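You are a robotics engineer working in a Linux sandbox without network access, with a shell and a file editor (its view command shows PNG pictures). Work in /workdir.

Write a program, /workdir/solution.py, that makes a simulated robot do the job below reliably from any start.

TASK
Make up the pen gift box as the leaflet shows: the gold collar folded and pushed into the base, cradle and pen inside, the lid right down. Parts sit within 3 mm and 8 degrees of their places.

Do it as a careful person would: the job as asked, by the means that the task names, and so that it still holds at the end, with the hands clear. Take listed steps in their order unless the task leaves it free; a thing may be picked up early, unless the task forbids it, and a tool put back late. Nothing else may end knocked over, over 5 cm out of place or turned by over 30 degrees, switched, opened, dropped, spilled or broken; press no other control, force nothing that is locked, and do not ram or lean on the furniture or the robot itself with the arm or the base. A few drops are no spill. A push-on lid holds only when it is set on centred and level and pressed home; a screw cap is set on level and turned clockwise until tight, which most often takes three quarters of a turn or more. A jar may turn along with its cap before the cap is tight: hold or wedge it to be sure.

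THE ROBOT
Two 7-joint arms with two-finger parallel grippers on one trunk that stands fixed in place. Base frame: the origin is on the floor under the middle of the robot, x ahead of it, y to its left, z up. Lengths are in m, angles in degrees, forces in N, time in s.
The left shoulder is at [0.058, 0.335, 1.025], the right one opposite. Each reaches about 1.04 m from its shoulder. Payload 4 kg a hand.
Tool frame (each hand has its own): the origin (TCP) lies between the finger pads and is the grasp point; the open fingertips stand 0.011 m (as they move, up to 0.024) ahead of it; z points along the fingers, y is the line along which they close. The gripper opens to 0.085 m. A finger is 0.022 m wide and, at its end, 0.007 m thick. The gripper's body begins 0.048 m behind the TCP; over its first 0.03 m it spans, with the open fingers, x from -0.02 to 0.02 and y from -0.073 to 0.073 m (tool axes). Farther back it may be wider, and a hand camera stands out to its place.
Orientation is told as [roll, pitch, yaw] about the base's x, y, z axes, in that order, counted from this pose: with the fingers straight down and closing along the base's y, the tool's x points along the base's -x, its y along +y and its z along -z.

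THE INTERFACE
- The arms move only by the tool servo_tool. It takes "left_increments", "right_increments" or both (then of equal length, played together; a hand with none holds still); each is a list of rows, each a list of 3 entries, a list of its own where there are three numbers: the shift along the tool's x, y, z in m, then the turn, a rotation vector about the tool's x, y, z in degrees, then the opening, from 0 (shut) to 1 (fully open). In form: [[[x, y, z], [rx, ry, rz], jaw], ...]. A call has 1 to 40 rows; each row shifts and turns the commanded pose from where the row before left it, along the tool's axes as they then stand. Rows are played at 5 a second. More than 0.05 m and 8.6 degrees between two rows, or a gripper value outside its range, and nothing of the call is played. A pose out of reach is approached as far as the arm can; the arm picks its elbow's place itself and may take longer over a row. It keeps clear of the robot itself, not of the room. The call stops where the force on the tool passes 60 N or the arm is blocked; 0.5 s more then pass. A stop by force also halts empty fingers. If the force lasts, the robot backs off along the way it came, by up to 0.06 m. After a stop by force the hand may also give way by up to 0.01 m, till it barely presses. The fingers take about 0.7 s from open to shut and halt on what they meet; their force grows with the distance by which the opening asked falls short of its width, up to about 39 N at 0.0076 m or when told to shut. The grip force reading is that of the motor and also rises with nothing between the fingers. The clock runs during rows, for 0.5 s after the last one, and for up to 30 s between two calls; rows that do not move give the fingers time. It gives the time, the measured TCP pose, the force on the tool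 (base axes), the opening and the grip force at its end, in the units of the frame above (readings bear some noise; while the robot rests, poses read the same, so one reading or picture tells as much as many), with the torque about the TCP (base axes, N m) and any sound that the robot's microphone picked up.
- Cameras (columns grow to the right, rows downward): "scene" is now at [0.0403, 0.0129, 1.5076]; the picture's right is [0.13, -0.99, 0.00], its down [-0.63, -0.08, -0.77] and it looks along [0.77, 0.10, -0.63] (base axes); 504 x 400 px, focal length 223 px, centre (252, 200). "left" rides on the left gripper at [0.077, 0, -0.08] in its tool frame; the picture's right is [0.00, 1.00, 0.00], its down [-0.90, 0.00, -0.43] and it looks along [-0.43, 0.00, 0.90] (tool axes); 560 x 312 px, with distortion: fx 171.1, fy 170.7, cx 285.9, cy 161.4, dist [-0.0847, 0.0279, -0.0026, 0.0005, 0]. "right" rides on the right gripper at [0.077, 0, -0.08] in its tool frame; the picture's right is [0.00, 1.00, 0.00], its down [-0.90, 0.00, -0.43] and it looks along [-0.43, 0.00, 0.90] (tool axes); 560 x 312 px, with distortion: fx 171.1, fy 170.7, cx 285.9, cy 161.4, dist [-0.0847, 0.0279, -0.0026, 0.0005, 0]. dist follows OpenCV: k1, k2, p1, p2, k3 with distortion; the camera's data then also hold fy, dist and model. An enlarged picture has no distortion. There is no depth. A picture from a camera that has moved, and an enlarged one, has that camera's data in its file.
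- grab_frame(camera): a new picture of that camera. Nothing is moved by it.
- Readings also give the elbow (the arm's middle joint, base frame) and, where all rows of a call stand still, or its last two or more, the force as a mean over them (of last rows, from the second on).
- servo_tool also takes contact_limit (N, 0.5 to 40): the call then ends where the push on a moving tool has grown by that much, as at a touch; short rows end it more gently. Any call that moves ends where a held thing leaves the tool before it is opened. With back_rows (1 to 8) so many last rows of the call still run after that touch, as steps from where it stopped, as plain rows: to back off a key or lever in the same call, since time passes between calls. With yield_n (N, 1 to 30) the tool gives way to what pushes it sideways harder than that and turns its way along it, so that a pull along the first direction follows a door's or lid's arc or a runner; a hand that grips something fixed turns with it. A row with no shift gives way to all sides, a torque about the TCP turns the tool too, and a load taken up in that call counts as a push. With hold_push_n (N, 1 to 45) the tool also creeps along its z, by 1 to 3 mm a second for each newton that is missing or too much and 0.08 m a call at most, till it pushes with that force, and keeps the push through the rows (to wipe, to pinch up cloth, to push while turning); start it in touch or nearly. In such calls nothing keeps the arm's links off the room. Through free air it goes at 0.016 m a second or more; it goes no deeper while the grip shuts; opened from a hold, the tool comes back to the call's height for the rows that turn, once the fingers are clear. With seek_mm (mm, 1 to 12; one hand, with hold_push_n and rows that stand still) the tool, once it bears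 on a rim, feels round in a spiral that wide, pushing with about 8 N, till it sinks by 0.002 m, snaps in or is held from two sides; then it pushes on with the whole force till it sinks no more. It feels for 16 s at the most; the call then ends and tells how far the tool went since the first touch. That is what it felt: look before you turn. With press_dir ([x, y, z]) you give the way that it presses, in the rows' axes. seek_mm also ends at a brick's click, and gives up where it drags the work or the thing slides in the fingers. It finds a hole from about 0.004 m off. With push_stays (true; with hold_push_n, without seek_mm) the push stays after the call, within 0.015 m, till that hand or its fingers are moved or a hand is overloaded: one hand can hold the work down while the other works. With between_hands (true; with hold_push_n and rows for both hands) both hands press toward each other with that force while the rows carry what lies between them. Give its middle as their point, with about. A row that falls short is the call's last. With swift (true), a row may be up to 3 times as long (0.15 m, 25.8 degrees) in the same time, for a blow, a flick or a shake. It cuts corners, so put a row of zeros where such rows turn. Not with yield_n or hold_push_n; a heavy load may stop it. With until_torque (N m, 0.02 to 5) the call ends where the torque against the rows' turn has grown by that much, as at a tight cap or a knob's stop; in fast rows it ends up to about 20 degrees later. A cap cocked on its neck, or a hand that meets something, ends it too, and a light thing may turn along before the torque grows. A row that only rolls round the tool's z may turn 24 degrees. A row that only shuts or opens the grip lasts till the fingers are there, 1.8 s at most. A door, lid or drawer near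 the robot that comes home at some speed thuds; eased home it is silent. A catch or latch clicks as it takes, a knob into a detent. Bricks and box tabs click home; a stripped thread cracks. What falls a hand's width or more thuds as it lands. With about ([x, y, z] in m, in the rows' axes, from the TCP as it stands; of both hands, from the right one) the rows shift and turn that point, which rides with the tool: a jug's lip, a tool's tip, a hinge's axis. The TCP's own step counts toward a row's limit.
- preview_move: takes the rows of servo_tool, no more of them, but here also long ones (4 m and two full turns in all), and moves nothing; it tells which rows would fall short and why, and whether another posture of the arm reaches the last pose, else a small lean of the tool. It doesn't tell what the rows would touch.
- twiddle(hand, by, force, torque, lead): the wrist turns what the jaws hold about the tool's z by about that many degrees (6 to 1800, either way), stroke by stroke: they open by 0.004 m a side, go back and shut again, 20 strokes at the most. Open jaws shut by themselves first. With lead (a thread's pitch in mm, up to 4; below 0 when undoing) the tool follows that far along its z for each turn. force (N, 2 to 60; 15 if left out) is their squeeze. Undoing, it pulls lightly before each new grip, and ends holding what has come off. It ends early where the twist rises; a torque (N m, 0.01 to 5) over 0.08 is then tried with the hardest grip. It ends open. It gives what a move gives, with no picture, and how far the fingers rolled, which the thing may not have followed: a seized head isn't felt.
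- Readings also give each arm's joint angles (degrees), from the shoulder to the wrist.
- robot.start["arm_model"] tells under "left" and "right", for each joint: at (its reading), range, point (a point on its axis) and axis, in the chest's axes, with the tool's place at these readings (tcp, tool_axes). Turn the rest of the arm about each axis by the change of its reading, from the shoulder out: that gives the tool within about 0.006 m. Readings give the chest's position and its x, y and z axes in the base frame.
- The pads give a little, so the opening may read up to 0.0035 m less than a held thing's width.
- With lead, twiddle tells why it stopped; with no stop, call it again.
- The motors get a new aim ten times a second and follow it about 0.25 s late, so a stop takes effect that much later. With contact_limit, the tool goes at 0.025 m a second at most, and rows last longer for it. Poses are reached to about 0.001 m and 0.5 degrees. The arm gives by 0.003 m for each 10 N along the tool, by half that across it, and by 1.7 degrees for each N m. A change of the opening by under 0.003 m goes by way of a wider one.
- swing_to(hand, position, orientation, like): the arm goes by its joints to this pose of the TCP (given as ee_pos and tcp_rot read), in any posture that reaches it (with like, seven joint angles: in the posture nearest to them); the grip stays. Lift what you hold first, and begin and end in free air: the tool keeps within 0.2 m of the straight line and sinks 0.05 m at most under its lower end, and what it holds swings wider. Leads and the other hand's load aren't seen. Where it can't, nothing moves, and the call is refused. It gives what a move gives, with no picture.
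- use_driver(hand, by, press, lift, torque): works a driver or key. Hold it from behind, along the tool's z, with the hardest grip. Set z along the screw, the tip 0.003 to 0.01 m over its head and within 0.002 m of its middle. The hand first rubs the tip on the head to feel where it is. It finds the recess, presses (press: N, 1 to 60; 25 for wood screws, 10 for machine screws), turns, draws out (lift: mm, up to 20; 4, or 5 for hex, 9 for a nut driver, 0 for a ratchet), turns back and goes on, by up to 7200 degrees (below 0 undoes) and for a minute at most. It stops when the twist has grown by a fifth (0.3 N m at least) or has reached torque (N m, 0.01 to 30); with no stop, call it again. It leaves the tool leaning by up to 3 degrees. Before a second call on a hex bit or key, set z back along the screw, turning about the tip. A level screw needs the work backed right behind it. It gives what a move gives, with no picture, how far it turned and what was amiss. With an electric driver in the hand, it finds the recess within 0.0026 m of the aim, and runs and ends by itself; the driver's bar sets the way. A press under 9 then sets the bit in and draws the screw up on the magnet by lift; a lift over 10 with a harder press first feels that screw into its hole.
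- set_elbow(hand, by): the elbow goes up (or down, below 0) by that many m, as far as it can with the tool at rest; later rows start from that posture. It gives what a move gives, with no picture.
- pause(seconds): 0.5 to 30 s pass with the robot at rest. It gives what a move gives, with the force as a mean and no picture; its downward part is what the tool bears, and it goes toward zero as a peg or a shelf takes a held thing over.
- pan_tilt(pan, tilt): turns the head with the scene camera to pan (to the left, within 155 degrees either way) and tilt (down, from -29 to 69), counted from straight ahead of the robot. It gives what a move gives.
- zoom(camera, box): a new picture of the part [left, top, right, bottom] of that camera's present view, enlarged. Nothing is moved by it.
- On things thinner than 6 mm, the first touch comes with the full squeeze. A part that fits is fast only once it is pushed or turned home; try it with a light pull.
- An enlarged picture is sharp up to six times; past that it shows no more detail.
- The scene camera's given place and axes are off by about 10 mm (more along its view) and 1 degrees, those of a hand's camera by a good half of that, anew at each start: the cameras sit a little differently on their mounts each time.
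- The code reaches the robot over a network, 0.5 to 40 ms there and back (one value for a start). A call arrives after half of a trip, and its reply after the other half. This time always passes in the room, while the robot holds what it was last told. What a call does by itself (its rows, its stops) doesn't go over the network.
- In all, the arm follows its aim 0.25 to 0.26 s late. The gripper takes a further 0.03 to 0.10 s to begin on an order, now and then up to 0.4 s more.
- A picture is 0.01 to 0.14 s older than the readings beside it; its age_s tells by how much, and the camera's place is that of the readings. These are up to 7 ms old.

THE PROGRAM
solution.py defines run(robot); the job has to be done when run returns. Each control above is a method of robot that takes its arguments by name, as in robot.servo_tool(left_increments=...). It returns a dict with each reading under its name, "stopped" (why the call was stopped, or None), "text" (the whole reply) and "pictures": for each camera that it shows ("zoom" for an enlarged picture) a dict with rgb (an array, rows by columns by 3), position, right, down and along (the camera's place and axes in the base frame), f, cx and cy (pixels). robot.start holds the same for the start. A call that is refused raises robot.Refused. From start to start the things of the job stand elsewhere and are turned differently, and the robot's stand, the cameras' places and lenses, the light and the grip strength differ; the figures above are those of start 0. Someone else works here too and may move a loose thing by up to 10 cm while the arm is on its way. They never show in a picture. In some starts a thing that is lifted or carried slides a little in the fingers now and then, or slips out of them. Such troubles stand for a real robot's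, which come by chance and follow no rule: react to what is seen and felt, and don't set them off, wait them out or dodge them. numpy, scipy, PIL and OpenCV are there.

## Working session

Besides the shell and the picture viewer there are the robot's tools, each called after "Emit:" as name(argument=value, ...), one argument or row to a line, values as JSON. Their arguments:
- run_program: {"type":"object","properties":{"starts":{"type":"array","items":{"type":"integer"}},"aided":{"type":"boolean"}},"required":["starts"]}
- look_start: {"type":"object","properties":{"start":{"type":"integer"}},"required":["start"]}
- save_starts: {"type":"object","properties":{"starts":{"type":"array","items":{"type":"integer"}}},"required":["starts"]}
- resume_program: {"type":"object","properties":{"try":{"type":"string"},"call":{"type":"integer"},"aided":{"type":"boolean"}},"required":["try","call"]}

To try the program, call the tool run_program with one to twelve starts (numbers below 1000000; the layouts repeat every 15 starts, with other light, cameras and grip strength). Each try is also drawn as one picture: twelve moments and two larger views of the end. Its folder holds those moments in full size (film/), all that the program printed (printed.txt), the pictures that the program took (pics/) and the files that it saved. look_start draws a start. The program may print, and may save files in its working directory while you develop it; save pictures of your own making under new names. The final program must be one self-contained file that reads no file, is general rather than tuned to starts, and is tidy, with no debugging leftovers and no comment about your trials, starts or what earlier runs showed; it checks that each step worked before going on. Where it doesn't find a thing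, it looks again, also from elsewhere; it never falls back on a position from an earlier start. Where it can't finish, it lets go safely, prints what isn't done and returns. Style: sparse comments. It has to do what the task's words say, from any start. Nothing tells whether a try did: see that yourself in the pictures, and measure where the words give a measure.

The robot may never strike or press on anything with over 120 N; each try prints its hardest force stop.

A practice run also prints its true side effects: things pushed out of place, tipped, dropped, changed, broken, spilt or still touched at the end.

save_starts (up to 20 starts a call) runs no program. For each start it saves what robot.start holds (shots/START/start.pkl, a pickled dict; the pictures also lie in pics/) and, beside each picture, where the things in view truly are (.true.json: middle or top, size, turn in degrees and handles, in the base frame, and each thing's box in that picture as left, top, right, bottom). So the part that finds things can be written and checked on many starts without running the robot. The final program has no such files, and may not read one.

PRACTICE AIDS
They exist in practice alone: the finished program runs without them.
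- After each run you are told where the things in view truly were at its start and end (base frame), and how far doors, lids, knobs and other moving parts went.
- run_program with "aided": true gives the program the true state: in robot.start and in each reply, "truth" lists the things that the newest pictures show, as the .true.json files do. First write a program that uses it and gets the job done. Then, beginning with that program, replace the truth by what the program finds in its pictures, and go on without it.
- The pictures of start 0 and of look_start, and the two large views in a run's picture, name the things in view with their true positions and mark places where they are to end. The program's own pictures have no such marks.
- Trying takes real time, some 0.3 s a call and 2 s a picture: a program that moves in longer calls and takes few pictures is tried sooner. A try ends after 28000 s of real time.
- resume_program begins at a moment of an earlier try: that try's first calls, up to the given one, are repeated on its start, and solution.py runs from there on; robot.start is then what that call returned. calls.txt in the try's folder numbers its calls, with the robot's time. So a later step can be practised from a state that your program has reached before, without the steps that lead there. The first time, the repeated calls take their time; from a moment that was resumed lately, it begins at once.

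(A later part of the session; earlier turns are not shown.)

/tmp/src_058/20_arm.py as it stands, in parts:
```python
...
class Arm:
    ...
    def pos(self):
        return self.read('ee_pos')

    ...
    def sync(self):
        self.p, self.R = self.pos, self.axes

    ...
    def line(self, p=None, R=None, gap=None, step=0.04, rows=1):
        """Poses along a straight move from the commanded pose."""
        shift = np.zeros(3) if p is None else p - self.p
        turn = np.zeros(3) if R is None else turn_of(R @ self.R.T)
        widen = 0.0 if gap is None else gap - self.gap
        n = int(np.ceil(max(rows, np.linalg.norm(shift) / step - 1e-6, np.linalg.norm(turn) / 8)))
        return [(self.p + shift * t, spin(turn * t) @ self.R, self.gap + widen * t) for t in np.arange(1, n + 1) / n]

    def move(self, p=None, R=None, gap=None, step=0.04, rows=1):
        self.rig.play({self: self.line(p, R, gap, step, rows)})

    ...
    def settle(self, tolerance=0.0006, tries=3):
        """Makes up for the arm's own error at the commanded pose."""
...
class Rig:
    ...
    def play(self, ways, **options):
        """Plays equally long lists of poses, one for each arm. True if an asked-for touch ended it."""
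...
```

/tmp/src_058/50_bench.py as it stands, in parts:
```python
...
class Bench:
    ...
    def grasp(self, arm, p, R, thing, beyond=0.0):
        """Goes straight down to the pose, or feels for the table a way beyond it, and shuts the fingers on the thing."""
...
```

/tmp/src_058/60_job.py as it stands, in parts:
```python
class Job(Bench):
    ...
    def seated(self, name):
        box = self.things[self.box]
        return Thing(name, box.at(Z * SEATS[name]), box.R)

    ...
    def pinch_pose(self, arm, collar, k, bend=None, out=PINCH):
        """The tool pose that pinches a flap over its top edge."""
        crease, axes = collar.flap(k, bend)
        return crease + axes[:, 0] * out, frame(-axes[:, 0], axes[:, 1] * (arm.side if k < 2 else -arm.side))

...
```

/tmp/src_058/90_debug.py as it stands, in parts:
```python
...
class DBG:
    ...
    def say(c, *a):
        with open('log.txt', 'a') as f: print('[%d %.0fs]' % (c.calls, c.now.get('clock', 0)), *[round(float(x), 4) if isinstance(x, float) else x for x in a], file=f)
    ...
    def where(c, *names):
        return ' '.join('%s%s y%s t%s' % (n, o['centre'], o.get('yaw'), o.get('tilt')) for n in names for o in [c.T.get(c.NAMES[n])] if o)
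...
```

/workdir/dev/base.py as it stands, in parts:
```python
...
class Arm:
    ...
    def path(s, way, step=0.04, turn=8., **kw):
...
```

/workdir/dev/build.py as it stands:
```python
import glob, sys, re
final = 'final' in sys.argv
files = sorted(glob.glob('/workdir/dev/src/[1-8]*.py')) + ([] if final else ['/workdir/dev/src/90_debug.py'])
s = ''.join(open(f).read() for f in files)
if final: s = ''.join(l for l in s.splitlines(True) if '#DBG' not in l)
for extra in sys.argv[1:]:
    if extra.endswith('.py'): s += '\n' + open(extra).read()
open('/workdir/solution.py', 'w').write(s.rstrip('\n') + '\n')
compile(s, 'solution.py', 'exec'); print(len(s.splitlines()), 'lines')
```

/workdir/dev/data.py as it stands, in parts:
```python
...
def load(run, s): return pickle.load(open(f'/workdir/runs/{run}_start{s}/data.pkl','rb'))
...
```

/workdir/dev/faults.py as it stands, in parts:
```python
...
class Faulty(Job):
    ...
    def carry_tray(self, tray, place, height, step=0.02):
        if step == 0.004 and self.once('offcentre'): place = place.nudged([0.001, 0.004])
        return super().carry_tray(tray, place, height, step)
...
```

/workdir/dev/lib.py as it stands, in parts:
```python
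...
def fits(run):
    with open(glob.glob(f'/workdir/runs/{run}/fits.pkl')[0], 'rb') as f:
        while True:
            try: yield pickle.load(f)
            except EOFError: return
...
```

```bash
cd /workdir && grep -n -E "pen down|poised pen|DONE pen|pen packed" runs/062_start151/log.txt | cut -c1-300; grep -n -v -E "ease" runs/062_start155/log.txt | sed -n '/SHUFFLED/,$p' | cut -c1-210 | sed -n 1,130p
```

```text
146:[426 571s] poised pen [ 2. -0. 30.] yaw 0 tilt 56
147:[431 575s] pen down [1.16 1.58 0.58] [0.  0.4 0.2] pen[0.565, -0.148, 0.773] y91.0 t56 cradle[0.564, -0.151, 0.755] y-89.0 t0
151:[442 588s] #86 pen packed left [ 564.6 -148.   761.6] tilt [1.1 0. ] [0.3] m [0.97 1.  ] err [ 0.6 -0.1 -0.4] yaw -0.5
153:[447 597s] DONE pen base[0.564, -0.151, 0.752] y91.0 t0 collar[0.564, -0.151, 0.744] y-89.0 t0 cradle[0.564, -0.151, 0.755] y-90.0 t0 pen[0.564, -0.148, 0.768] y90.0 t47 lid[0.817, -0.207, 0.75] y-133.0 t0
49:[147 210s] SHUFFLED base[0.802, 0.196, 0.752] y-126.0 t0 collar[0.641, 0.072, 0.753] y-89.0 t0 cradle[0.753, 0.34, 0.751] y90.0 t0 pen[0.545, -0.189, 0.746] y88.0 t140 lid[0.712, -0.159, 0.75] y72.0 t0
50:[147 210s] ===== measuring the table
51:[150 211s] #36 rest  scene [ 601.  -112.1  740. ] tilt [-0.  0.]  m [1.] err [-17.   14.9   0. ] yaw -0.6
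52:[150 211s] #37 rest  scene [999.3 527.6 740. ] tilt [0. 0.]  m [0.56] err [381.3 654.6   0. ] yaw -13.0
53:[183 263s] #38 collar calibration left [641.2  72.4 752.1] tilt [-0. -0.] [0. 0. 0. 0.] m [0.99 0.99 1.   0.99 0.99 0.99 0.99 0.98 0.98 0.99] err [ 0.2  0.4 -0.1] yaw -0.5 walls {'l': 0, 'f': 0, 'r': 0, 'b':
54:[183 263s] aim 0.9506 [ 2.69  1.13  0.85 -0.07  0.45 -0.23]
55:[183 263s] table 0.7401 [-1.8  -8.4   6.55 -0.34  0.13  0.24] [-3.51  3.5  -4.47  0.39 -0.12 -0.05]
56:[183 263s] DONE measuring the table base[0.802, 0.196, 0.752] y-126.0 t0 collar[0.641, 0.072, 0.753] y-89.0 t0 cradle[0.753, 0.34, 0.751] y90.0 t0 pen[0.545, -0.189, 0.746] y88.0 t140 lid[0.712, -0.159, 0.75
57:[183 263s] ===== collar
58:[185 266s] #39 base  scene [802.3 196.  740.1] tilt [-0.  0.]  m [1.] err [0.3 0.  0.1] yaw -0.3
59:[185 266s] #40 collar  scene [641.   72.6 752.4] tilt [-0.   0.1] [ 0.3  0.1 -0.1 -0.1] m [0.95] err [0.  0.6 0.1] yaw -0.6 walls {'l': 0, 'f': 0, 'r': 0, 'b': 0}
60:[185 266s] #41 cradle  scene [754.2 340.4 740.2] tilt [-0.  0.]  m [0.92] err [1.2 0.4 0.2] yaw 0.1
61:[185 266s] #42 pen  scene [ 545.2 -190.2  739.9] tilt [0.3 0. ] [-0.] m [0.88] err [ 0.2 -1.3 -0.1] yaw 0.1
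62:[185 266s] #43 lid  scene [ 711.6 -159.8  740.1] tilt [-0.  0.]  m [0.74] err [-0.4 -0.8  0.1] yaw 0.2
63:[185 266s] #44 rest  scene [ 618.8 -127.7  740.1] tilt [-0.  0.]  m [1.] err [ 0.8 -0.7  0.1] yaw -0.7
64:[185 266s] #45 rest  scene [1011.   508.9  740.2] tilt [0. 0.]  m [0.58] err [393.  635.9   0.2] yaw -13.0
65:[185 266s] spot base [610.   270.   740.14] 60.0 score 0.012
66:[188 277s] #46 base  left [802.3 195.9 740.3] tilt [-0. -0.]  m [0.99] err [ 0.3 -0.1  0.3] yaw -0.2
67:[189 277s] #47 collar  left [639.6  75.7 747.4] tilt [4.9 0.4] [ 0.3  0.3 -0.  -0.1] m [0.97] err [-1.4  3.6 -4.9] yaw -2.6 walls {'l': 0, 'f': 0, 'r': 0, 'b': 0}
68:[189 277s] #48 cradle  left [753.7 340.3 740.1] tilt [-0. -0.]  m [0.96] err [0.7 0.3 0.1] yaw -0.0
69:[192 280s] #49 base  left [802.2 196.1 740.3] tilt [ 0. -0.]  m [0.99 0.99] err [0.2 0.1 0.3] yaw -0.5
70:[192 280s] grip base 2.3608 gap 0.072 tilt 25.0 at [-5.41 -0.   26.69] None
71:[197 289s] grasp left base width 0.058 force 16.7 [0.2 0.2 0.4] [-0.    0.05 -0.58]
72:[200 291s] #50 base held left [803.5 196.9 800.9] tilt [0.  0.1]  m [1.] err [ 0.5  0.9 -0.1] yaw -0.5 t0
73:[203 298s] #51 base held left [609.  268.9 799.8] tilt [ 0.2 -0.3]  m [0.97] err [ 0.1 -0.1 -0.2] yaw -0.5 t0
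74:[213 312s] #52 base  left [609.6 270.4 740.1] tilt [0. 0.]  m [1.] err [0.6 0.4 0.1] yaw 0.2
75:[216 315s] #53 base  left [609.5 270.5 740.1] tilt [-0. -0.]  m [1. 1.] err [0.5 0.5 0.1] yaw 0.2
76:[221 323s] aim 1.0 [ 0.4   0.37 -0.67 -0.04  0.03  0.04]
77:[224 327s] #54 collar  left [641.1  72.  751.6] tilt [-0.  -0.4] [ 0.5 -0.1 -0.   0.3] m [1.] err [ 0.1  0.  -0.6] yaw -0.5 walls {'l': 0, 'f': 0, 'r': 0, 'b': 0}
78:[227 331s] #55 collar  left [641.1  72.1 751.6] tilt [ 0.  -0.3] [ 0.9  0.  -0.   0.8] m [0.99 0.99] err [ 0.1  0.1 -0.6] yaw -0.5 walls {'l': 0, 'f': 0, 'r': 0, 'b': 0}
79:[227 331s] edge grip -0.944 None left False 0.2734 [  0.    0.  -57.3]
80:[231 337s] grasp left collar width 0.0473 force 21.5 [-0.2  0.2  1.1] [ 0.72  1.01 -1.18]
81:[237 345s] #56 collar held left [600.7   1.1 878.9] tilt [3.5 0.1] [ 0.5 -0.2 -3.1 -0. ] m [1.] err [-0.3 -0.9 -0.4] yaw -0.5 walls {'l': -4, 'f': 0, 'r': 0, 'b': 0} t4
82:[241 348s] #57 collar held left [599.1   0.8 883.8] tilt [ 0.1 -0.1] [ 1.   0.1 -2.9 -0. ] m [1.] err [ 0.1 -0.2 -0.4] yaw -0.1 walls {'l': -4, 'f': 0, 'r': 0, 'b': 0} t0
83:[248 357s] pinch right 0.0017 [-0.6 -0.1 -0.1] [-0.1  0.  -1.4]
84:[253 366s] #58 collar held left [599.3   0.3 884.3] tilt [0.  0.1] [53.3 -0.  -3.1 -0. ] m [1.] err [ 0.3 -0.7  0.1] yaw 0.0 walls {'l': -4, 'f': 53, 'r': -1, 'b': 0} t0
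85:[260 376s] pinch right 0.0015 [-0.3  1.1  0. ] [ 0.2 -0.2 -0.4]
86:[265 385s] #59 collar held left [599.8  -0.3 884.9] tilt [-0.3  0.3] [53.3 53.7 -2.6 -0. ] m [1.] err [-0.2 -1.3  0.6] yaw 0.3 walls {'l': -3, 'f': 53, 'r': -1, 'b': 53} t0
87:[272 395s] pinch right 0.0018 [ 0.2  0.5 -0.7] [ 0.3 -1.7  0.3]
88:[276 398s] #60 collar held left [599.6   0.3 878.6] tilt [-4.4  0.9] [51.9 52.4 -1.1  3.5] m [1.] err [-0.4 -0.7 -0.7] yaw 0.4 walls {'l': -1, 'f': 53, 'r': -4, 'b': 53} t5
89:[283 411s] pinch left 0.0015 [ 0.3  1.9 -0.8] [ 0.3 -2.5  0.1]
90:[286 423s] swept [0.2 1.1 0.6] [-1.8 -1.1  0.5]
91:[290 429s] stands 0.9875 [0.13 0.05 0.  ] 0.1132 green 0.84264445
92:[292 429s] #61 collar held right [609.7 272.5 788.9] tilt [0.8 0.7] [52.3 52.8 59.6 60.7] m [0.99 1.  ] err [ 0.7  0.4 -0.3] yaw 0.1 walls {'l': 59, 'f': 53, 'r': 61, 'b': 53} t1
93:[295 431s] stands 0.9412 [0.14 0.1  0.  ] 0.1004 green 0.8206359
94:[297 431s] #62 collar held right [609.8 270.4 770.1] tilt [ 0.1 -0.2] [52.5 52.5 59.4 60.8] m [0.99 1.  ] err [ 0.8  0.4 -0.2] yaw 0.3 walls {'l': 59, 'f': 53, 'r': 61, 'b': 53} t0
95:[305 445s] #63 collar held left [611.8 269.8 762.1] tilt [ 0.4 -2.9] [52.7 52.2 53.  55.1] m [0.99] err [ 0.7  0.8 -0.1] yaw 0.3 walls {'l': 55, 'f': 53, 'r': 56, 'b': 53} t3
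96:[305 445s] on rim 0.0036 2.8891 base[0.609, 0.27, 0.752] y60.0 t0 collar[0.611, 0.269, 0.763] y-121.0 t3
97:[305 445s] SETBACK the collar does not sit squarely on the base at work:1793 > collar_step:1630 > press_collar:1610
98:[307 450s] ===== collar
99:[309 451s] #64 rest  scene [ 617.4 -128.5  740.1] tilt [-0.  0.]  m [1.] err [-0.6 -1.5  0.1] yaw -0.7
100:[315 463s] pinch left 0.0014 [-0.2 -0.3  0.2] [ 0.5 -0.5  0.8]
101:[318 466s] #65 collar held left [611.4 269.  811.5] tilt [ 0.6 -0.3] [49.5 54.  53.  55. ] m [0.99] err [ 0.4 -1.   0.3] yaw 0.3 walls {'l': 54, 'f': 51, 'r': 56, 'b': 53} t1
102:[321 474s] SLIDE gold card collar [ -0.7 -19.1  56.1] -> [  0.1 -21.7  53.8] tilt 7 z 0.755 w 0.0014 prepare>shift_tray>put_back>lower
103:[322 475s] SLIDE gold card collar [  0.1 -21.7  53.8] -> [  0.1 -23.3  51. ] tilt 15 z 0.757 w 0.0014 shift_tray>put_back>lower>move
104:[330 488s] #66 rest  scene [ 617.4 -128.5  740.1] tilt [-0.  0.]  m [1.] err [-0.6 -1.5  0.1] yaw -0.6
105:[330 488s] #67 rest  scene [1009.7  506.1  740.2] tilt [0. 0.]  m [0.54] err [391.7 633.1   0.2] yaw -12.9
106:[333 493s] #68 base  left [609.5 270.4 740.2] tilt [ 0. -0.]  m [0.99] err [0.5 0.4 0.2] yaw 0.0
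107:[336 496s] #69 base  left [609.4 270.4 740.2] tilt [ 0. -0.]  m [0.99 1.  ] err [0.4 0.4 0.2] yaw 0.0
108:[341 503s] aim 1.0 [ 0.23  0.08 -0.53  0.01  0.    0.03]
109:[344 508s] #70 collar  left [640.1  72.3 751.9] tilt [-0.   0.1] [52.  52.5 52.7 54.6] m [1.] err [ 0.1 -0.7 -0.4] yaw -0.4 walls {'l': 54, 'f': 53, 'r': 56, 'b': 53}
110:[347 511s] #71 collar  left [640.   72.5 751.8] tilt [-0.   0.1] [52.1 52.3 52.9 54.3] m [1. 1.] err [ 0.  -0.5 -0.4] yaw -0.4 walls {'l': 54, 'f': 53, 'r': 56, 'b': 53}
111:[355 525s] pinch left 0.0015 [-0.7 -0.4  0.1] [0.5 0.4 0.3]
112:[359 530s] pinch right 0.0016 [ 0.4  2.2 -0.1] [ 0.  -3.2  0.2]
113:[361 535s] SLIDE gold card collar [ -0.6 -65.7  87.9] -> [ -1.5 -65.2  90.6] tilt 2 z 0.827 w 0.0016 _run_code>collar_step>set_tray>carry_tray
114:[364 537s] stands 0.9744 [0.07 0.05 0.  ] 0.0913 green 0.91483116
115:[366 537s] #72 collar held right [608.4 272.3 792.1] tilt [-2.   0.1] [52.5 52.5 53.8 51.4] m [0.98 1.  ] err [ 0.4  0.3 -0.2] yaw 0.0 walls {'l': 54, 'f': 53, 'r': 52, 'b': 53} t2
116:[369 540s] stands 0.9315 [0.03 0.02 0.  ] 0.0745 green 0.85547155
117:[371 540s] #73 collar held right [610.6 269.3 769.8] tilt [-0. -0.] [52.3 52.6 54.1 51.4] m [0.99 0.99] err [0.6 0.3 0.5] yaw 0.0 walls {'l': 54, 'f': 53, 'r': 52, 'b': 53} t0
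118:[374 542s] stands 0.9275 [0.14 0.21 0.  ] 0.066 green 0.82142615
119:[376 542s] #74 collar held right [609.3 271.  769.4] tilt [-0.2  0.1] [52.2 52.7 53.9 51.2] m [0.99 0.99] err [0.3 1.  0.2] yaw -0.0 walls {'l': 54, 'f': 53, 'r': 52, 'b': 53} t0
122:[384 560s] ===== collar
123:[386 561s] #75 rest  scene [ 617.2 -128.8  740.1] tilt [-0.  0.]  m [1.] err [-0.8 -1.8  0.1] yaw -0.7
124:[392 573s] pinch left 0.0014 [-0.2  0.5  0. ] [-0.5 -0.5 -0.3]
125:[395 576s] #76 collar held left [609.9 270.  812.7] tilt [-0.   2.1] [49.6 53.8 53.  51.7] m [0.99] err [-0.1 -0.   0.5] yaw -0.1 walls {'l': 50, 'f': 51, 'r': 52, 'b': 53} t1
126:[407 598s] #77 rest  scene [ 617.3 -128.8  740.1] tilt [-0.  0.]  m [1.] err [-0.7 -1.8  0.1] yaw -0.8
127:[407 598s] #78 rest  scene [1010.5  506.6  740.2] tilt [0. 0.]  m [0.54] err [392.5 633.6   0.2] yaw -13.0
128:[410 603s] #79 base  left [609.8 270.1 740.1] tilt [0. 0.]  m [0.99] err [0.8 0.1 0.1] yaw 0.0
129:[413 606s] #80 base  left [609.6 270.1 740.2] tilt [-0. -0.]  m [0.99 1.  ] err [0.6 0.1 0.2] yaw 0.0
130:[418 613s] aim 1.0 [ 0.15  0.1  -0.39  0.    0.    0.02]
131:[421 618s] #81 collar  left [642.8  72.9 751.8] tilt [-0. -0.] [52.1 52.6 50.6 51. ] m [1.] err [ 0.8 -0.1 -0.5] yaw -0.2 walls {'l': 50, 'f': 53, 'r': 52, 'b': 53}
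132:[424 621s] #82 collar  left [642.7  72.7 751.7] tilt [-0.1 -0. ] [52.1 52.4 49.2 50.9] m [1. 1.] err [ 0.7 -0.3 -0.5] yaw -0.3 walls {'l': 50, 'f': 53, 'r': 52, 'b': 53}
133:[432 634s] pinch left 0.0017 [ 0.3  0.4 -0.6] [0.6 0.4 0.2]
134:[436 640s] pinch right 0.0018 [0.6 0.5 0.8] [ 1.1 -0.4 -0.1]
135:[441 647s] stands 0.9506 [0.07 0.06 0.  ] 0.0638 green 0.8928347
136:[443 647s] #83 collar held right [607.9 269.2 790.6] tilt [-0.4  0.1] [52.8 52.1 50.2 50.4] m [0.98 1.  ] err [0.9 0.2 0.3] yaw 0.5 walls {'l': 50, 'f': 53, 'r': 51, 'b': 53} t0
137:[446 650s] stands 0.9577 [0.09 0.11 0.  ] 0.0528 green 0.85110885
138:[448 650s] #84 collar held right [610.5 270.6 770.2] tilt [-0.1  0.1] [52.4 52.5 50.5 50.7] m [0.99 1.  ] err [ 0.5  0.6 -0. ] yaw -0.3 walls {'l': 50, 'f': 53, 'r': 51, 'b': 53} t0
141:[456 667s] ===== collar
142:[458 668s] #85 rest  scene [ 617.1 -129.   740.1] tilt [-0.  0.]  m [1.] err [-0.9 -2.   0.1] yaw -0.5
143:[464 680s] pinch left 0.0015 [ 0.2 -0.1  0.2] [0.4 0.  0.1]
144:[467 683s] #86 collar held left [610.2 268.8 813. ] tilt [-0.   2.2] [49.5 53.9 53.  53. ] m [0.98] err [ 0.2 -0.3 -0.3] yaw 0.0 walls {'l': 53, 'f': 51, 'r': 54, 'b': 53} t2
145:[472 692s] SLIDE gold card collar [  1.3 -21.9  55. ] -> [  1.2 -24.   51. ] tilt 20 z 0.758 w 0.0015 shift_tray>put_back>lower>move
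146:[480 706s] #87 rest  scene [ 617.2 -129.   740.1] tilt [-0.  0.]  m [1.] err [-0.8 -2.   0.1] yaw -0.7
147:[480 706s] #88 rest  scene [1010.8  506.9  740.2] tilt [0. 0.]  m [0.54] err [392.8 633.9   0.2] yaw -13.0
148:[483 711s] #89 base  left [609.7 270.1 740.2] tilt [0. 0.]  m [0.99] err [0.7 0.1 0.2] yaw -0.0
149:[486 714s] #90 base  left [609.6 270.  740.3] tilt [ 0. -0.]  m [0.99 1.  ] err [0.6 0.  0.3] yaw -0.0
150:[491 721s] aim 1.0 [ 0.08  0.11 -0.32 -0.   -0.    0.02]
151:[494 725s] #91 collar  left [639.8  72.3 751.5] tilt [ 0.  -0.1] [52.  52.4 52.1 52.5] m [1.] err [ 0.8  0.3 -0.7] yaw 0.3 walls {'l': 53, 'f': 53, 'r': 54, 'b': 53}
152:[497 729s] #92 collar  left [639.7  72.3 751.7] tilt [-0.1 -0.2] [52.1 52.3 51.9 52.6] m [1.   0.99] err [ 0.7  0.3 -0.6] yaw 0.3 walls {'l': 53, 'f': 53, 'r': 54, 'b': 53}
153:[504 741s] pinch left 0.0018 [ 1.1 -0.8 -0.1] [ 0.5  0.1 -0.4]
154:[509 747s] pinch right 0.0016 [-0.7  0.5 -0.2] [-0.1 -0.6  0.5]
155:[511 752s] SLIDE gold card collar [  1.  -65.   89.5] -> [ -1.7 -65.   90.4] tilt 1 z 0.828 w 0.0016 _run_code>collar_step>set_tray>carry_tray
156:[514 754s] stands 0.9643 [0.08 0.08 0.  ] 0.0259 green 0.9505844
157:[516 754s] #93 collar held right [609.2 269.8 791.5] tilt [-0.7  0.4] [52.7 52.4 52.6 51. ] m [0.98 1.  ] err [0.2 0.8 0.3] yaw -0.4 walls {'l': 52, 'f': 53, 'r': 52, 'b': 53} t1
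158:[519 757s] stands 0.9429 [0.07 0.09 0.  ] 0.0546 green 0.816229
159:[521 757s] #94 collar held right [610.2 270.2 770.2] tilt [0.1 0.1] [52.4 52.4 53.1 51.3] m [0.99 1.  ] err [ 0.2  0.2 -0. ] yaw 0.1 walls {'l': 52, 'f': 53, 'r': 52, 'b': 53} t0
162:[529 784s] ===== collar
163:[531 786s] #95 rest  scene [ 616.8 -129.   740.1] tilt [-0.  0.]  m [1.] err [-1.2 -2.   0.1] yaw -0.6
164:[537 797s] pinch left 0.0015 [-0.1 -0.1  0.2] [ 0.2  0.  -0.5]
165:[540 800s] #96 collar held left [609.2 269.7 812.9] tilt [0.2 2.6] [49.7 53.2 53.  48.9] m [1.] err [-0.7 -0.3  0.6] yaw -0.1 walls {'l': 50, 'f': 51, 'r': 49, 'b': 53} t2
166:[543 808s] SLIDE gold card collar [ -0.8 -19.8  56.5] -> [ -0.7 -21.8  53.5] tilt 9 z 0.755 w 0.0015 prepare>shift_tray>put_back>lower
167:[545 809s] SLIDE gold card collar [ -0.9 -22.8  52.1] -> [ -0.8 -24.5  48.5] tilt 22 z 0.758 w 0.0015 shift_tray>put_back>lower>move
168:[554 823s] #97 rest  scene [ 616.8 -129.1  740.1] tilt [-0.  0.]  m [1.] err [-1.2 -2.1  0.1] yaw -0.8
169:[554 823s] #98 rest  scene [1010.9  506.9  740.2] tilt [-0.  0.]  m [0.54] err [392.9 633.9   0.2] yaw -13.0
170:[557 828s] #99 base  left [610.2 269.8 740.2] tilt [0. 0.]  m [1.] err [ 0.2 -0.2  0.2] yaw 0.0
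171:[560 831s] #100 base  left [610.2 269.8 740.2] tilt [0. 0.]  m [1. 1.] err [ 0.2 -0.2  0.2] yaw 0.0
172:[565 838s] aim 0.9938 [ 0.08  0.07 -0.21  0.01  0.01  0.03]
173:[568 842s] #101 collar  left [639.3  73.6 751.8] tilt [0. 0.] [52.  52.4 50.4 48.1] m [1.] err [ 0.3 -0.4 -0.5] yaw -0.4 walls {'l': 50, 'f': 53, 'r': 49, 'b': 53}
174:[571 846s] #102 collar  left [639.4  73.5 751.8] tilt [-0.1 -0.1] [52.2 52.4 48.9 48.3] m [1. 1.] err [ 0.4 -0.5 -0.4] yaw -0.4 walls {'l': 50, 'f': 53, 'r': 49, 'b': 53}
175:[579 859s] pinch left 0.0016 [-0.1 -0.1  0.9] [-0.7  0.3  0.4]
176:[584 865s] pinch right 0.0015 [-0.1  1.6 -0.6] [-0.1 -1.2  1.4]
177:[586 870s] NOTE left hand out of reach, approached as far as the arm can row 10 (row 10: joint 6 at its end (1 is at the shoulder); short by 0.005 m and 1.0 degrees) _run_code>collar_step>set_tray>carry_tra
178:[587 871s] SLIDE gold card collar [ -2.3 -60.5  93.9] -> [  1.7 -58.9  91.3] tilt 3 z 0.794 w 0.0015 _run_code>collar_step>set_tray>carry_tray
179:[589 872s] stands 0.9324 [0.01 0.02 0.  ] 0.021 green 0.9528669
180:[591 872s] #103 collar held right [609.  266.6 793.6] tilt [-2.4  0. ] [52.4 52.1 50.4 46. ] m [0.98 1.  ] err [0.  0.6 0.3] yaw 0.2 walls {'l': 52, 'f': 53, 'r': 46, 'b': 53} t2
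181:[594 875s] stands 0.9559 [0.   0.06 0.  ] 0.0103 green 0.85617906
182:[596 875s] #104 collar held right [609.9 269.2 769.9] tilt [0.3 0.1] [52.6 52.1 51.2 46.3] m [0.99 0.99] err [0.9 0.2 0.6] yaw 0.2 walls {'l': 51, 'f': 53, 'r': 47, 'b': 53} t0
185:[604 903s] ===== collar
186:[606 904s] #105 rest  scene [ 616.9 -129.2  740.1] tilt [0. 0.]  m [1.] err [-1.1 -2.2  0.1] yaw -0.7
```

```bash
cd /workdir && grep -n -E "out of reach" runs/062_start155/log.txt | cut -c1-330; grep -l "out of reach" runs/0[45]*/log.txt runs/06*/log.txt | wc -l; grep -h "out of reach" runs/05*/log.txt runs/06*/log.txt | sed -E 's/^\[[0-9]+ [0-9]+s\] //' | sed -E 's/row [0-9]+//g; s/short by [0-9.]+ m and [0-9.]+ degrees//' | cut -c1-220 | sort | uniq -c | sort -rn | head -30; cat dev/src/90_debug.py
```

```text
120:[379 548s] NOTE left hand out of reach, approached as far as the arm can row 4 (row 4: joint 4, 6 at its end (1 is at the shoulder); short by 0.013 m and 0.0 degrees) _run_code>collar_step>set_tray>release_tray
121:[379 548s] SETBACK left hand out of reach, approached as far as the arm can at work:1793 > collar_step:1629 > set_tray:1585 > release_tray:1568 > play:304
139:[451 656s] NOTE left hand out of reach, approached as far as the arm can row 2 (row 2: joint 4, 6 at its end (1 is at the shoulder); short by 0.007 m and 0.0 degrees) _run_code>collar_step>set_tray>release_tray
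140:[451 656s] SETBACK left hand out of reach, approached as far as the arm can at work:1793 > collar_step:1629 > set_tray:1585 > release_tray:1568 > play:304
160:[524 770s] NOTE left hand out of reach, approached as far as the arm can row 3 (row 3: joint 4, 6 at its end (1 is at the shoulder); short by 0.008 m and 1.0 degrees) _run_code>collar_step>set_tray>release_tray
161:[524 770s] SETBACK left hand out of reach, approached as far as the arm can at work:1793 > collar_step:1629 > set_tray:1585 > release_tray:1568 > play:304
177:[586 870s] NOTE left hand out of reach, approached as far as the arm can row 10 (row 10: joint 6 at its end (1 is at the shoulder); short by 0.005 m and 1.0 degrees) _run_code>collar_step>set_tray>carry_tray
183:[599 888s] NOTE left hand out of reach, approached as far as the arm can row 3 (row 3: joint 4, 6 at its end (1 is at the shoulder); short by 0.013 m and 1.0 degrees) _run_code>collar_step>set_tray>release_tray
184:[599 888s] SETBACK left hand out of reach, approached as far as the arm can at work:1793 > collar_step:1629 > set_tray:1585 > release_tray:1568 > play:304
204:[673 999s] NOTE left hand out of reach, approached as far as the arm can row 2 (row 2: joint 4, 6 at its end (1 is at the shoulder); short by 0.005 m and 0.0 degrees) _run_code>collar_step>set_tray>release_tray
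205:[673 999s] SETBACK left hand out of reach, approached as far as the arm can at work:1793 > collar_step:1629 > set_tray:1585 > release_tray:1568 > play:304
225:[745 1108s] NOTE left hand out of reach, approached as far as the arm can row 2 (row 2: joint 4, 6 at its end (1 is at the shoulder); short by 0.014 m and 0.0 degrees) _run_code>collar_step>set_tray>release_tray
226:[745 1108s] SETBACK left hand out of reach, approached as far as the arm can at work:1793 > collar_step:1629 > set_tray:1585 > release_tray:1568 > play:304
246:[817 1224s] NOTE left hand out of reach, approached as far as the arm can row 4 (row 4: joint 4, 6 at its end (1 is at the shoulder); short by 0.006 m and 0.0 degrees) _run_code>collar_step>set_tray>release_tray
4
      7 NOTE left hand out of reach, approached as far as the arm can  (: joint 4, 6 at its end (1 is at the shoulder); ) _run_code>collar_step>set_tray>release_tray
      6 SETBACK left hand out of reach, approached as far as the arm can at work:1793 > collar_step:1629 > set_tray:1585 > release_tray:1568 > play:304
      1 shuffle setback lid the lid is out of reach
      1 SETBACK the box is out of reach at work:1789 > <lambda>:1781 > pack:1950 > pack:1647 > insert_pen:1684 > hover:1925 > hover:1325
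      1 NOTE left hand out of reach, approached as far as the arm can  (: joint 6 at its end (1 is at the shoulder); ) _run_code>collar_step>set_tray>carry_tray


import pickle, traceback, os, time
np.set_printoptions(precision=2, suppress=True, linewidth=200)
class DBG:
    T = {}; n = 0; now = {}; calls = 0; rig = None; inhand = {}
    NAMES = {'base': 'pen box base', 'box': 'pen box base', 'closed': 'pen box base', 'collar': 'gold card collar', 'cradle': 'velvet pen cradle', 'pen': 'lacquer pen', 'lid': 'pen box lid', 'rest': 'pen rest'}
    @classmethod
    def begin(c, robot):
        c.T = {}; c.n = 0; c.calls = 0; c.inhand = {}; c.rig = None
        c.note(robot.start)
        plain = getattr(Rig, 'plain', Rig.call); Rig.plain = plain
        def call(rig, tool, **kw):
            r = plain(rig, tool, **kw); c.calls += 1; c.rig = rig
            c.note(r)
            if 'left_joint angles' in r and tool != 'zoom':
                with open('joints.txt', 'a') as f: f.write('%d %s L %s %s R %s %s\n' % (c.calls, c.stack().ljust(40), np.round(r['left_joint angles']).astype(int), np.round(np.array(r['left_ee_pos'])*1e3), np.round(r['right_joint angles']).astype(int), np.round(np.array(r['right_ee_pos'])*1e3)))
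            if r['stopped'] and 'as much as was asked' not in r['stopped']: c.say('STOP', r['stopped'][:150], c.stack())
            for k in r:
                if 'sound' in k or 'heard' in k or 'microph' in k or ('out of reach' in k and tool != 'set_elbow'): c.say('NOTE', k, str(r[k])[:150], c.stack())
            return r
        Rig.call = call
    @staticmethod
    def stack(): return '>'.join([f.name for f in traceback.extract_stack() if f.name not in ('call', 'play', 'run', 'work', '<module>', 'stack', 'note')][-4:])
    @classmethod
    def note(c, r):
        if 'clock' in r: c.now = r
        rig = c.rig
        held = {c.NAMES[a.load.name]: a for a in (rig.arms if rig else ()) if a.load}
        c.inhand = {k: v for k, v in c.inhand.items() if k in held and v[0] is held[k]}
        for o in r.get('truth') or []:
            name, old = o['name'], c.T.get(o['name'])
            if name in held:
                a = held[name]; rel = (np.array(o['centre'])-a.pos) @ a.axes*1e3
                if name in c.inhand and np.abs(rel-c.inhand[name][1]).max() > 2.5 and 'crease' not in c.stack():
                    c.say('SLIDE', name, c.inhand[name][1].round(1), '->', rel.round(1), 'tilt', o.get('tilt'), 'z', o['centre'][2], 'w', a.width, c.stack())
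                c.inhand[name] = a, rel
            elif old and rig and 'wall' not in name and not ('pen box base' in held and name != 'pen box lid' and np.linalg.norm(np.subtract(o['centre'], held['pen box base'].pos)) < 0.06):
                d = np.linalg.norm(np.subtract(o['centre'], old['centre']))
                near = min(np.linalg.norm(a.pos-old['centre']) for a in rig.arms)
                if d > 0.007 and 'press_collar' not in c.stack(): c.say('MOVED', name, old['centre'], old.get('yaw'), '->', o['centre'], o.get('yaw'), 'tilt', o.get('tilt'), 'hand %.2f' % near, c.stack())
            c.T[name] = o
    @classmethod
    def say(c, *a):
        with open('log.txt', 'a') as f: print('[%d %.0fs]' % (c.calls, c.now.get('clock', 0)), *[round(float(x), 4) if isinstance(x, float) else x for x in a], file=f)
    @classmethod
    def where(c, *names):
        return ' '.join('%s%s y%s t%s' % (n, o['centre'], o.get('yaw'), o.get('tilt')) for n in names for o in [c.T.get(c.NAMES[n])] if o)
    @classmethod
    def off(c, name, goal):
        o, b = c.T.get(c.NAMES[name]), c.T.get(c.NAMES['cradle' if name == 'pen' else 'collar'])
        return o and b and '%s yaw %.0f tilt %s' % (((np.array(o['centre']) - b['centre']) @ goal.R * 1e3).round(1), wrap(o['yaw'] - b['yaw'], 180), o['tilt'])
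    @classmethod
    def step(c, name): c.say('=====', name)
    @classmethod
    def trace(c):
        import sys
        c.say('SETBACK', sys.exc_info()[1], 'at', ' > '.join('%s:%d' % (f.name, f.lineno) for f in traceback.extract_tb(sys.exc_info()[2])))
    @classmethod
    def fit(c, tag, views, thing):
        key = thing.name; o = c.T.get(c.NAMES.get(key)); txt = ''
        scene = views[-1].camera.name == 'scene'
        if o:
            h = 0.00075 if key == 'collar' else o['size'][2]/2
            e = (thing.at([0, 0, h])-o['centre'])*1e3
            txt = 'err %s yaw %.1f' % (e.round(1), wrap(thing.yaw-o['yaw'], 180))
            if key == 'collar': txt += ' walls %s' % {k.split()[3][0]: round(v['now']) for k, v in c.T.items() if 'wall' in k}
            if tag == 'held' and key != 'pen': txt += ' t%s' % o.get('tilt')
            if scene and np.hypot(*e[:2]) > 25 and thing.match < 0.4: return
        elif scene and thing.match < 0.3: return
        c.n += 1
        c.say('#%d' % c.n, key, tag, views[-1].camera.name, (thing.p*1e3).round(1), 'tilt', np.degrees(thing.R[2, :2]).round(1), np.r_[thing.form[:4]*(1e3 if key in ('closed', 'pen') else 1), thing.form[4:]*1e3].round(1) if len(thing.form) else '', 'm', np.array(thing.matches) if thing.match else 0, txt)
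        pack = lambda t: (t.name, t.p, t.R, t.form)
        with open('fits.pkl', 'ab') as f: pickle.dump(dict(n=c.n, tag=tag, truth=dict(c.T), thing=pack(thing), guess=pack(thing.dbg[3]), play=thing.dbg[4], reach=thing.dbg[5],
            views=[dict(cam=(v.camera.name, v.camera.white, v.camera.offset.copy()), about=[tuple(s) for s in v.about], png=cv2.imencode('.png', v.rgb.astype(np.uint8))[1],
                        pic=dict(position=v.origin, right=v.axes[:, 0], down=v.axes[:, 1], along=v.axes[:, 2], f=v.f, cx=v.centre[0]+0.5, cy=v.centre[1]+0.5)) for v in views]), f)
    @classmethod
    def end(c):
        c.say('end', 'cpu', time.process_time())
```

```bash
cd /workdir && sed -n 1,75p dev/src/30_shapes.py; cat > /tmp/along.py <<'E'
import glob, pickle, sys, numpy as np
np.set_printoptions(precision=2, suppress=True, linewidth=200)
A=[]
for d in sorted(d for p in sys.argv[1:] for d in glob.glob(f'/workdir/runs/{p}*')):
    try: f=open(d+'/fits.pkl','rb')
    except OSError: continue
    box=None
    while True:
        try: r=pickle.load(f)
        except EOFError: break
        n,p,R,form=r['thing']
        if n=='box' and r['views'][-1]['cam'][0]!='scene': box=(p,R)
        if n=='pen' and r['tag']=='packed':
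            T=r['truth']; t=(np.subtract(T['lacquer pen']['centre'],T['pen box base']['centre'])@box[1]*1e3) if T else [0,0,0]
            o=(p-box[0])@box[1]*1e3
            A.append([o[0],o[1],np.degrees(R[2,0]),t[0],t[1],int(d.split('start')[1])]); break
A=np.array(A); print(len(A),'sd',A.std(0)); print(A[np.argsort(-np.abs(A[:,0]))[:14]]); print('meas-true sd',(A[:,0]-A[:,3]).std(),(A[:,1]-A[:,4]).std())
E
python3 /tmp/along.py 05 062
```

```text
# Shapes are lists of convex parts (colour, corner points): x along the length, z up from the underside.
LENGTH, WIDTH, BASE_HEIGHT, LID_HEIGHT, BOARD = 0.172, 0.058, 0.024, 0.020, 0.0025
CARD, FLAP, HINGE_X, HINGE_Y, BLOCK_HEIGHT = 0.0015, 0.033, 0.0822, 0.0252, 0.012
CRADLE_LENGTH, CRADLE_WIDTH, CRADLE_HEIGHT, RIDGE, RIDGE_HEIGHT = 0.161, 0.047, 0.022, 0.018, 0.019
PEN_LENGTH, PEN_WIDTH = 0.1364, 0.012
FLOOR = 0.003
RIM = FLOOR + CARD / 2 + FLAP
SEATS = {'collar': BASE_HEIGHT, 'cradle': FLOOR + CARD, 'pen': 0.0205, 'lid': BASE_HEIGHT}
FLAP_WAYS = [Y, -Y, X, -X]


def block(x, y, z):
    """Corners of a block; each size is a range, or one length centred on zero."""
    return np.array(list(product(*[s if isinstance(s, tuple) else (-s / 2, s / 2) for s in (x, y, z)])))


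def flap_frame(k, bend):
    """Middle of a flap's crease, and its axes: outward over the flap, along the crease, its inner face."""
    out = FLAP_WAYS[k]
    axes = frame(Z * cos(bend) - out * sin(bend), out * cos(bend) + Z * sin(bend))
    return out * (HINGE_Y if k < 2 else HINGE_X) + Z * CARD / 2, axes


def collar_shape(bends):
    parts = [('card', block(2 * HINGE_X, 2 * HINGE_Y, (0, CARD)))]
    for k, bend in enumerate(bends):
        half, cut = (HINGE_X if k < 2 else HINGE_Y) - 0.0012, 0.003
        corners = [(0, half), (FLAP - cut, half), (FLAP, half - cut)]
        points = np.array([[a, b * s, c * CARD / 2] for a, b in corners for s in (1, -1) for c in (1, -1)])
        crease, axes = flap_frame(k, bend)
        parts.append(('card', crease + points @ axes.T))
    return parts


def base_shape(_):
    parts = [('green', block(LENGTH, WIDTH, (0, BOARD)))]
    for s in (1, -1):
        parts.append(('green', block(LENGTH, (s * (WIDTH / 2 - BOARD), s * WIDTH / 2), (0, BASE_HEIGHT))))
        parts.append(('green', block((s * (LENGTH / 2 - BOARD), s * LENGTH / 2), WIDTH, (0, BASE_HEIGHT))))
    return parts


def box_shape(form):
    """The base with the collar in it; the form holds the four bends and how far the two long walls stand proud."""
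    proud = [form[4:].mean(), *form[4:], form[4:].mean(), form[4:].mean()]
    return base_shape(()) + [(colour, points + Z * (FLOOR + lift)) for (colour, points), lift in zip(collar_shape(form[:4]), proud)]


def closed_shape(form):
    """The box with its lid on; the form holds how far the lid is off its place."""
    return [('lid', block(LENGTH, WIDTH, (0, BASE_HEIGHT))), ('lid', block(LENGTH, WIDTH, (0, LID_HEIGHT)) + Z * BASE_HEIGHT + form)]


def lid_shape(_):
    return [('lid', block(LENGTH, WIDTH, (0, LID_HEIGHT)))]


def cradle_shape(_):
    ends = [('black', block((s * 0.071, s * 0.076), RIDGE, (0, CRADLE_HEIGHT))) for s in (1, -1)]
    return [('black', block(CRADLE_LENGTH, CRADLE_WIDTH, (0, 0.002))), ('black', block(0.152, RIDGE, (0, RIDGE_HEIGHT)))] + ends


def pen_shape(form):
    """The form holds how much thicker the pen looks, which depends on what lies behind it."""
    rings = np.array([(PEN_LENGTH / 2, 0.003), (0.0625, 0.0045), (0.055, 0.0053), (0.04, 0.0058)]) + [0, form[0]]
    return [('pen', np.array([[s * x, r * cos(a), PEN_WIDTH / 2 + r * sin(a)]
                              for x, r in rings for s in (1, -1) for a in range(0, 360, 30)]))]


def rest_shape(_):
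    posts = [('wood', block((s * 0.032, s * 0.042), 0.028, (0, 0.01))) for s in (1, -1)]
    return [('wood', block(0.09, 0.04, (0, 0.004)))] + posts


def support_shape(_):
70 sd [ 0.85  0.49  0.3   1.01  0.52 31.97]
[[  2.8   -1.07   1.62   2.19  -0.45  65.  ]
 [  2.55  -0.24   1.12   3.    -0.03 151.  ]
 [ -1.9    0.63  -0.11  -2.23  -0.14 155.  ]
 [  1.64   0.51   0.28   2.     0.01  60.  ]
 [ -1.46  -0.1    0.13  -2.     0.01  67.  ]
 [  1.42  -0.41   0.22   1.22  -0.71  95.  ]
 [  1.26  -0.5   -0.03   0.99  -1.01  75.  ]
 [ -1.18  -0.68   0.01  -2.    -0.01  87.  ]
 [ -1.05   1.24  -0.14  -1.23   0.7   80.  ]
 [ -1.05  -0.23  -0.06  -0.99  -1.01  99.  ]
 [ -1.04  -0.88   0.25  -2.     0.01 102.  ]
 [  1.03   0.13   0.45   1.     0.    76.  ]
 [ -1.02  -0.02   0.09  -1.     0.02  70.  ]
 [ -1.     0.04   0.05   0.    -0.    81.  ]]
meas-true sd 0.5070668865493002 0.4734121071766821
```

```bash
cd /workdir && sed -n 95,190p dev/src/30_shapes.py
```

```text
    return np.array([[x * a, s * (gap / 2 + y), fingertip(gap) - back] for x, y, back in profile for a in (-1, 0, 1) for s in (1, -1)])


# grip: the width between the fingers; low: the fingertips' height over the underside; play: that of the form.
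Kind = namedtuple('Kind', 'shape colours length width height grip low form play', defaults=(0, 0, (), ()))
KINDS = {
    'collar': Kind(collar_shape, ['gold'], 0.18, 0.11, CARD, 0.047, 0, [0] * 4, [3] * 4),
    'base': Kind(base_shape, ['green'], LENGTH, WIDTH, BASE_HEIGHT, WIDTH, 0.005),
    'box': Kind(box_shape, ['green', 'gold', 'black', 'red'], LENGTH, WIDTH, RIM, WIDTH, 0.005, [88.3] * 4 + [0] * 2, [0.8] * 4 + [0.0007] * 2),
    'closed': Kind(closed_shape, ['lid', 'gold'], LENGTH, WIDTH, BASE_HEIGHT + LID_HEIGHT, WIDTH, 0.005, [0] * 3, [0.003, 0.002, 0.003]),
    'lid': Kind(lid_shape, ['lid'], LENGTH, WIDTH, LID_HEIGHT, WIDTH, 0.004),
    'cradle': Kind(cradle_shape, ['black'], CRADLE_LENGTH, CRADLE_WIDTH, CRADLE_HEIGHT, RIDGE, 0.008),
    'pen': Kind(pen_shape, ['red'], PEN_LENGTH, PEN_WIDTH, PEN_WIDTH, PEN_WIDTH, -0.0005, [0], [0.0005]),
    'rest': Kind(rest_shape, ['wood'], 0.09, 0.04, 0.008),
    'support': Kind(support_shape, ['wood'], 0.13, 0.04, BLOCK_HEIGHT),
}


class Thing:
    """A kind of thing at a pose. form holds the shape's own figures, such as the collar's bends."""

    def __init__(self, name, p, R, form=None):
        self.name, self.kind, self.p, self.R = name, KINDS[name], np.array(p, float), R
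        self.form = np.array(self.kind.form if form is None else form, float)

    @property
    def yaw(self):
        return bearing(self.R[:, 0])

    @property
    def lean(self):
        return np.degrees(np.arccos(min(self.R[2, 2], 1.0)))

    def at(self, local):
        return self.p + np.asarray(local, float) @ self.R.T

    def parts(self):
        return [(colour, self.at(points)) for colour, points in self.kind.shape(self.form)]

    def points(self):
        return np.vstack([points for _, points in self.parts()])

    def spread(self, share=1.0):
        """Points all over the underside, or over a middle share of its length."""
        width = self.kind.width * (0.6 if self.name == 'collar' and min(self.form[:2]) > 40 else 1)
        return self.at([[x * self.kind.length / 2, y * width / 2, 0] for x in np.linspace(-share, share, 11) for y in (-1, 0, 1)])

    def placed(self, p, R):
        return Thing(self.name, p, R, self.form)

    def nudged(self, by):
        """Shifted and turned along its own axes, and with its form changed by any further figures."""
        by = np.r_[by, np.zeros(6 + len(self.form))]
        return Thing(self.name, self.at(by[:3]), self.R @ spin(by[3:6]), self.form + by[6:6 + len(self.form)])

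    def flap(self, k, bend=None):
        crease, axes = flap_frame(k, self.form[k] if bend is None else bend)
        return self.at(crease), self.R @ axes

    def facing(self, way):
        """The same thing, described with its x axis toward the way."""
        if self.R[:, 0] @ way >= 0:
            return self
        form = self.form.reshape(-1, 2)[:, ::-1].ravel() if self.name in ('collar', 'box') else self.form
        return Thing(self.name, self.p, self.R @ spin(180 * Z), form)

    def seen_from(self, p, R):
        return self.placed(R.T @ (self.p - p), R.T @ self.R)

    def carried_by(self, p, R):
        return self.placed(p + R @ self.p, R @ self.R)

    def squeezed(self, p, R, gap=0.0):
        """The thing in the tool frame once the fingers at p, R have centred it, and squared it as far as their opening shows."""
        load, pads = self.seen_from(p, R), Z * (fingertip(self.kind.grip) - 0.008)
        askew = np.array([1, max(0.0, gap - self.kind.grip) / FINGER, 1])
        axes = frame(load.R[:, 2] * [1, 0, 1], np.clip(load.R[:, 0], -askew, askew))
        return self.placed(pads - axes @ ((pads - load.p) @ load.R * [1, 0, 1]), axes)

    def hand_for(self, goal):
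        """The tool pose that brings this thing, given in the tool frame, to the goal."""
        R = goal.R @ self.R.T
        return goal.p - R @ self.p, R

    def covers(self, point, margin=0.0):
        return all(np.abs((point - self.p) @ self.R)[:2] < np.array([self.kind.length, self.kind.width]) / 2 + margin)

    def clearance(self, points):
        """How far the nearest of the points stays beside or over the thing."""
        local = (points - self.p) @ self.R
        solids = [corners for _, corners in self.kind.shape(self.form)]
        if self.name in ('base', 'box'):
            solids = [np.vstack(solids)]
        return min(np.c_[local - corners.max(0), (corners.min(0) - local)[:, :2]].max(1).min() for corners in solids)
```

```bash
cd /workdir && python3 - <<'E'
import sys
sys.path.insert(0,'/workdir')
from dev.ed import F
with F('60') as f:
    f.rep("""        del self.things['collar']
        return self.carry_tray(tray, tray, 0.05, 0.012)
""", """        del self.things['collar']
        tray = self.carry_tray(tray, tray, 0.05, 0.012)
        tray.form[2:] = self.HELD
        self.rig.play({arm: arm.line(*self.pinch_pose(arm, tray, k, out=0.04), rows=6) for arm, k in zip(self.arms, (2, 3))})
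        return tray
""")
    f.rep("arm.line(arm.p - arm.R[:, 2] * 0.05, rows=4)", "arm.line(arm.p - arm.R[:, 2] * 0.04, rows=4)")
    f.rep("""        part, seat = self.things[name], self.seated(name)
        if part.match < 0.55 or part.lean > 1.5 or np.hypot(*(part.p - seat.p)[:2]) > 0.0026:
""", """        part, seat = self.things[name], self.seated(name)
        along, across, _ = (part.p - seat.p) @ seat.R
        if part.match < 0.55 or part.lean > 1.5 or np.hypot(along, across) > 0.0026 or (name == 'pen' and abs(along) > 0.002):
""")
    f.rep("""        self.grasp(arm, p, R, pen)
        arm.move(arm.p + Z * 0.002)
""", """        self.grasp(arm, p, R, pen)
        arm.sync()
        arm.move(arm.p + Z * 0.002)
""")
    f.rep("""                arm.move(arm.pos + Z * 0.002, rows=2)
            DBG.say('pen down', (arm.pos - p) * 1e3, arm.force, DBG.where('pen', 'cradle'))  #DBG
""", """                arm.move(np.r_[p[:2], arm.pos[2] + 0.002], R, rows=2)
            DBG.say('pen before', (arm.pos - p) * 1e3)  #DBG
        p = arm.p  #DBG
        arm.settle(0.0005)
        DBG.say('pen down', (arm.pos - p) * 1e3, arm.force, DBG.where('pen', 'cradle'))  #DBG
""")
E
cat > dev/plan.py <<'E'
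PLAN = {0: ['putback', ('pen', 2.5, 0, 0)], 1: ['offcentre', ('pen', -2.5, 0, 0)], 2: ['putback', ('pen', 4, 0, 0)], 3: ['offcentre', ('pen', -4, 0, 0)], 4: ['traydrop', ('pen', 2.2, 0, 0)], 5: ['onetab', ('pen', -2.2, 0, 0)],
        6: ['putback', ('pen', 3, 0, 0)], 7: ['offcentre', ('pen', -3, 0, 0)], 8: ['putback', ('pen', 6, 0, 0)], 9: ['offcentre', ('pen', -6, 0, 0)], 10: ['traydrop', ('pen', 2.5, 1, 0)], 11: ['onetab', ('pen', -2.5, 1, 0)], 12: ['putback'], 13: ['offcentre'], 14: ['putback']}
E
python3 dev/build.py dev/faults.py dev/plan.py; cat dev/sum.py
```

```text
1977 lines
import sys, glob, re
pat = sys.argv[2] if len(sys.argv) > 2 else 'SETBACK|MOVED|STOP|NOTE|DONE lid'
for d in sorted(glob.glob(f'/workdir/runs/{sys.argv[1]}*'), key=lambda d: (d.split('_start')[0], int(d.split('start')[1]))):
    print('--', d.split('/')[-1])
    try: L = [l for l in open(d+'/log.txt') if re.search(pat, l)]
    except OSError: continue
    for l in L[:int(sys.argv[3]) if len(sys.argv) > 3 else 12]: print('  ', l.rstrip()[:200])
```

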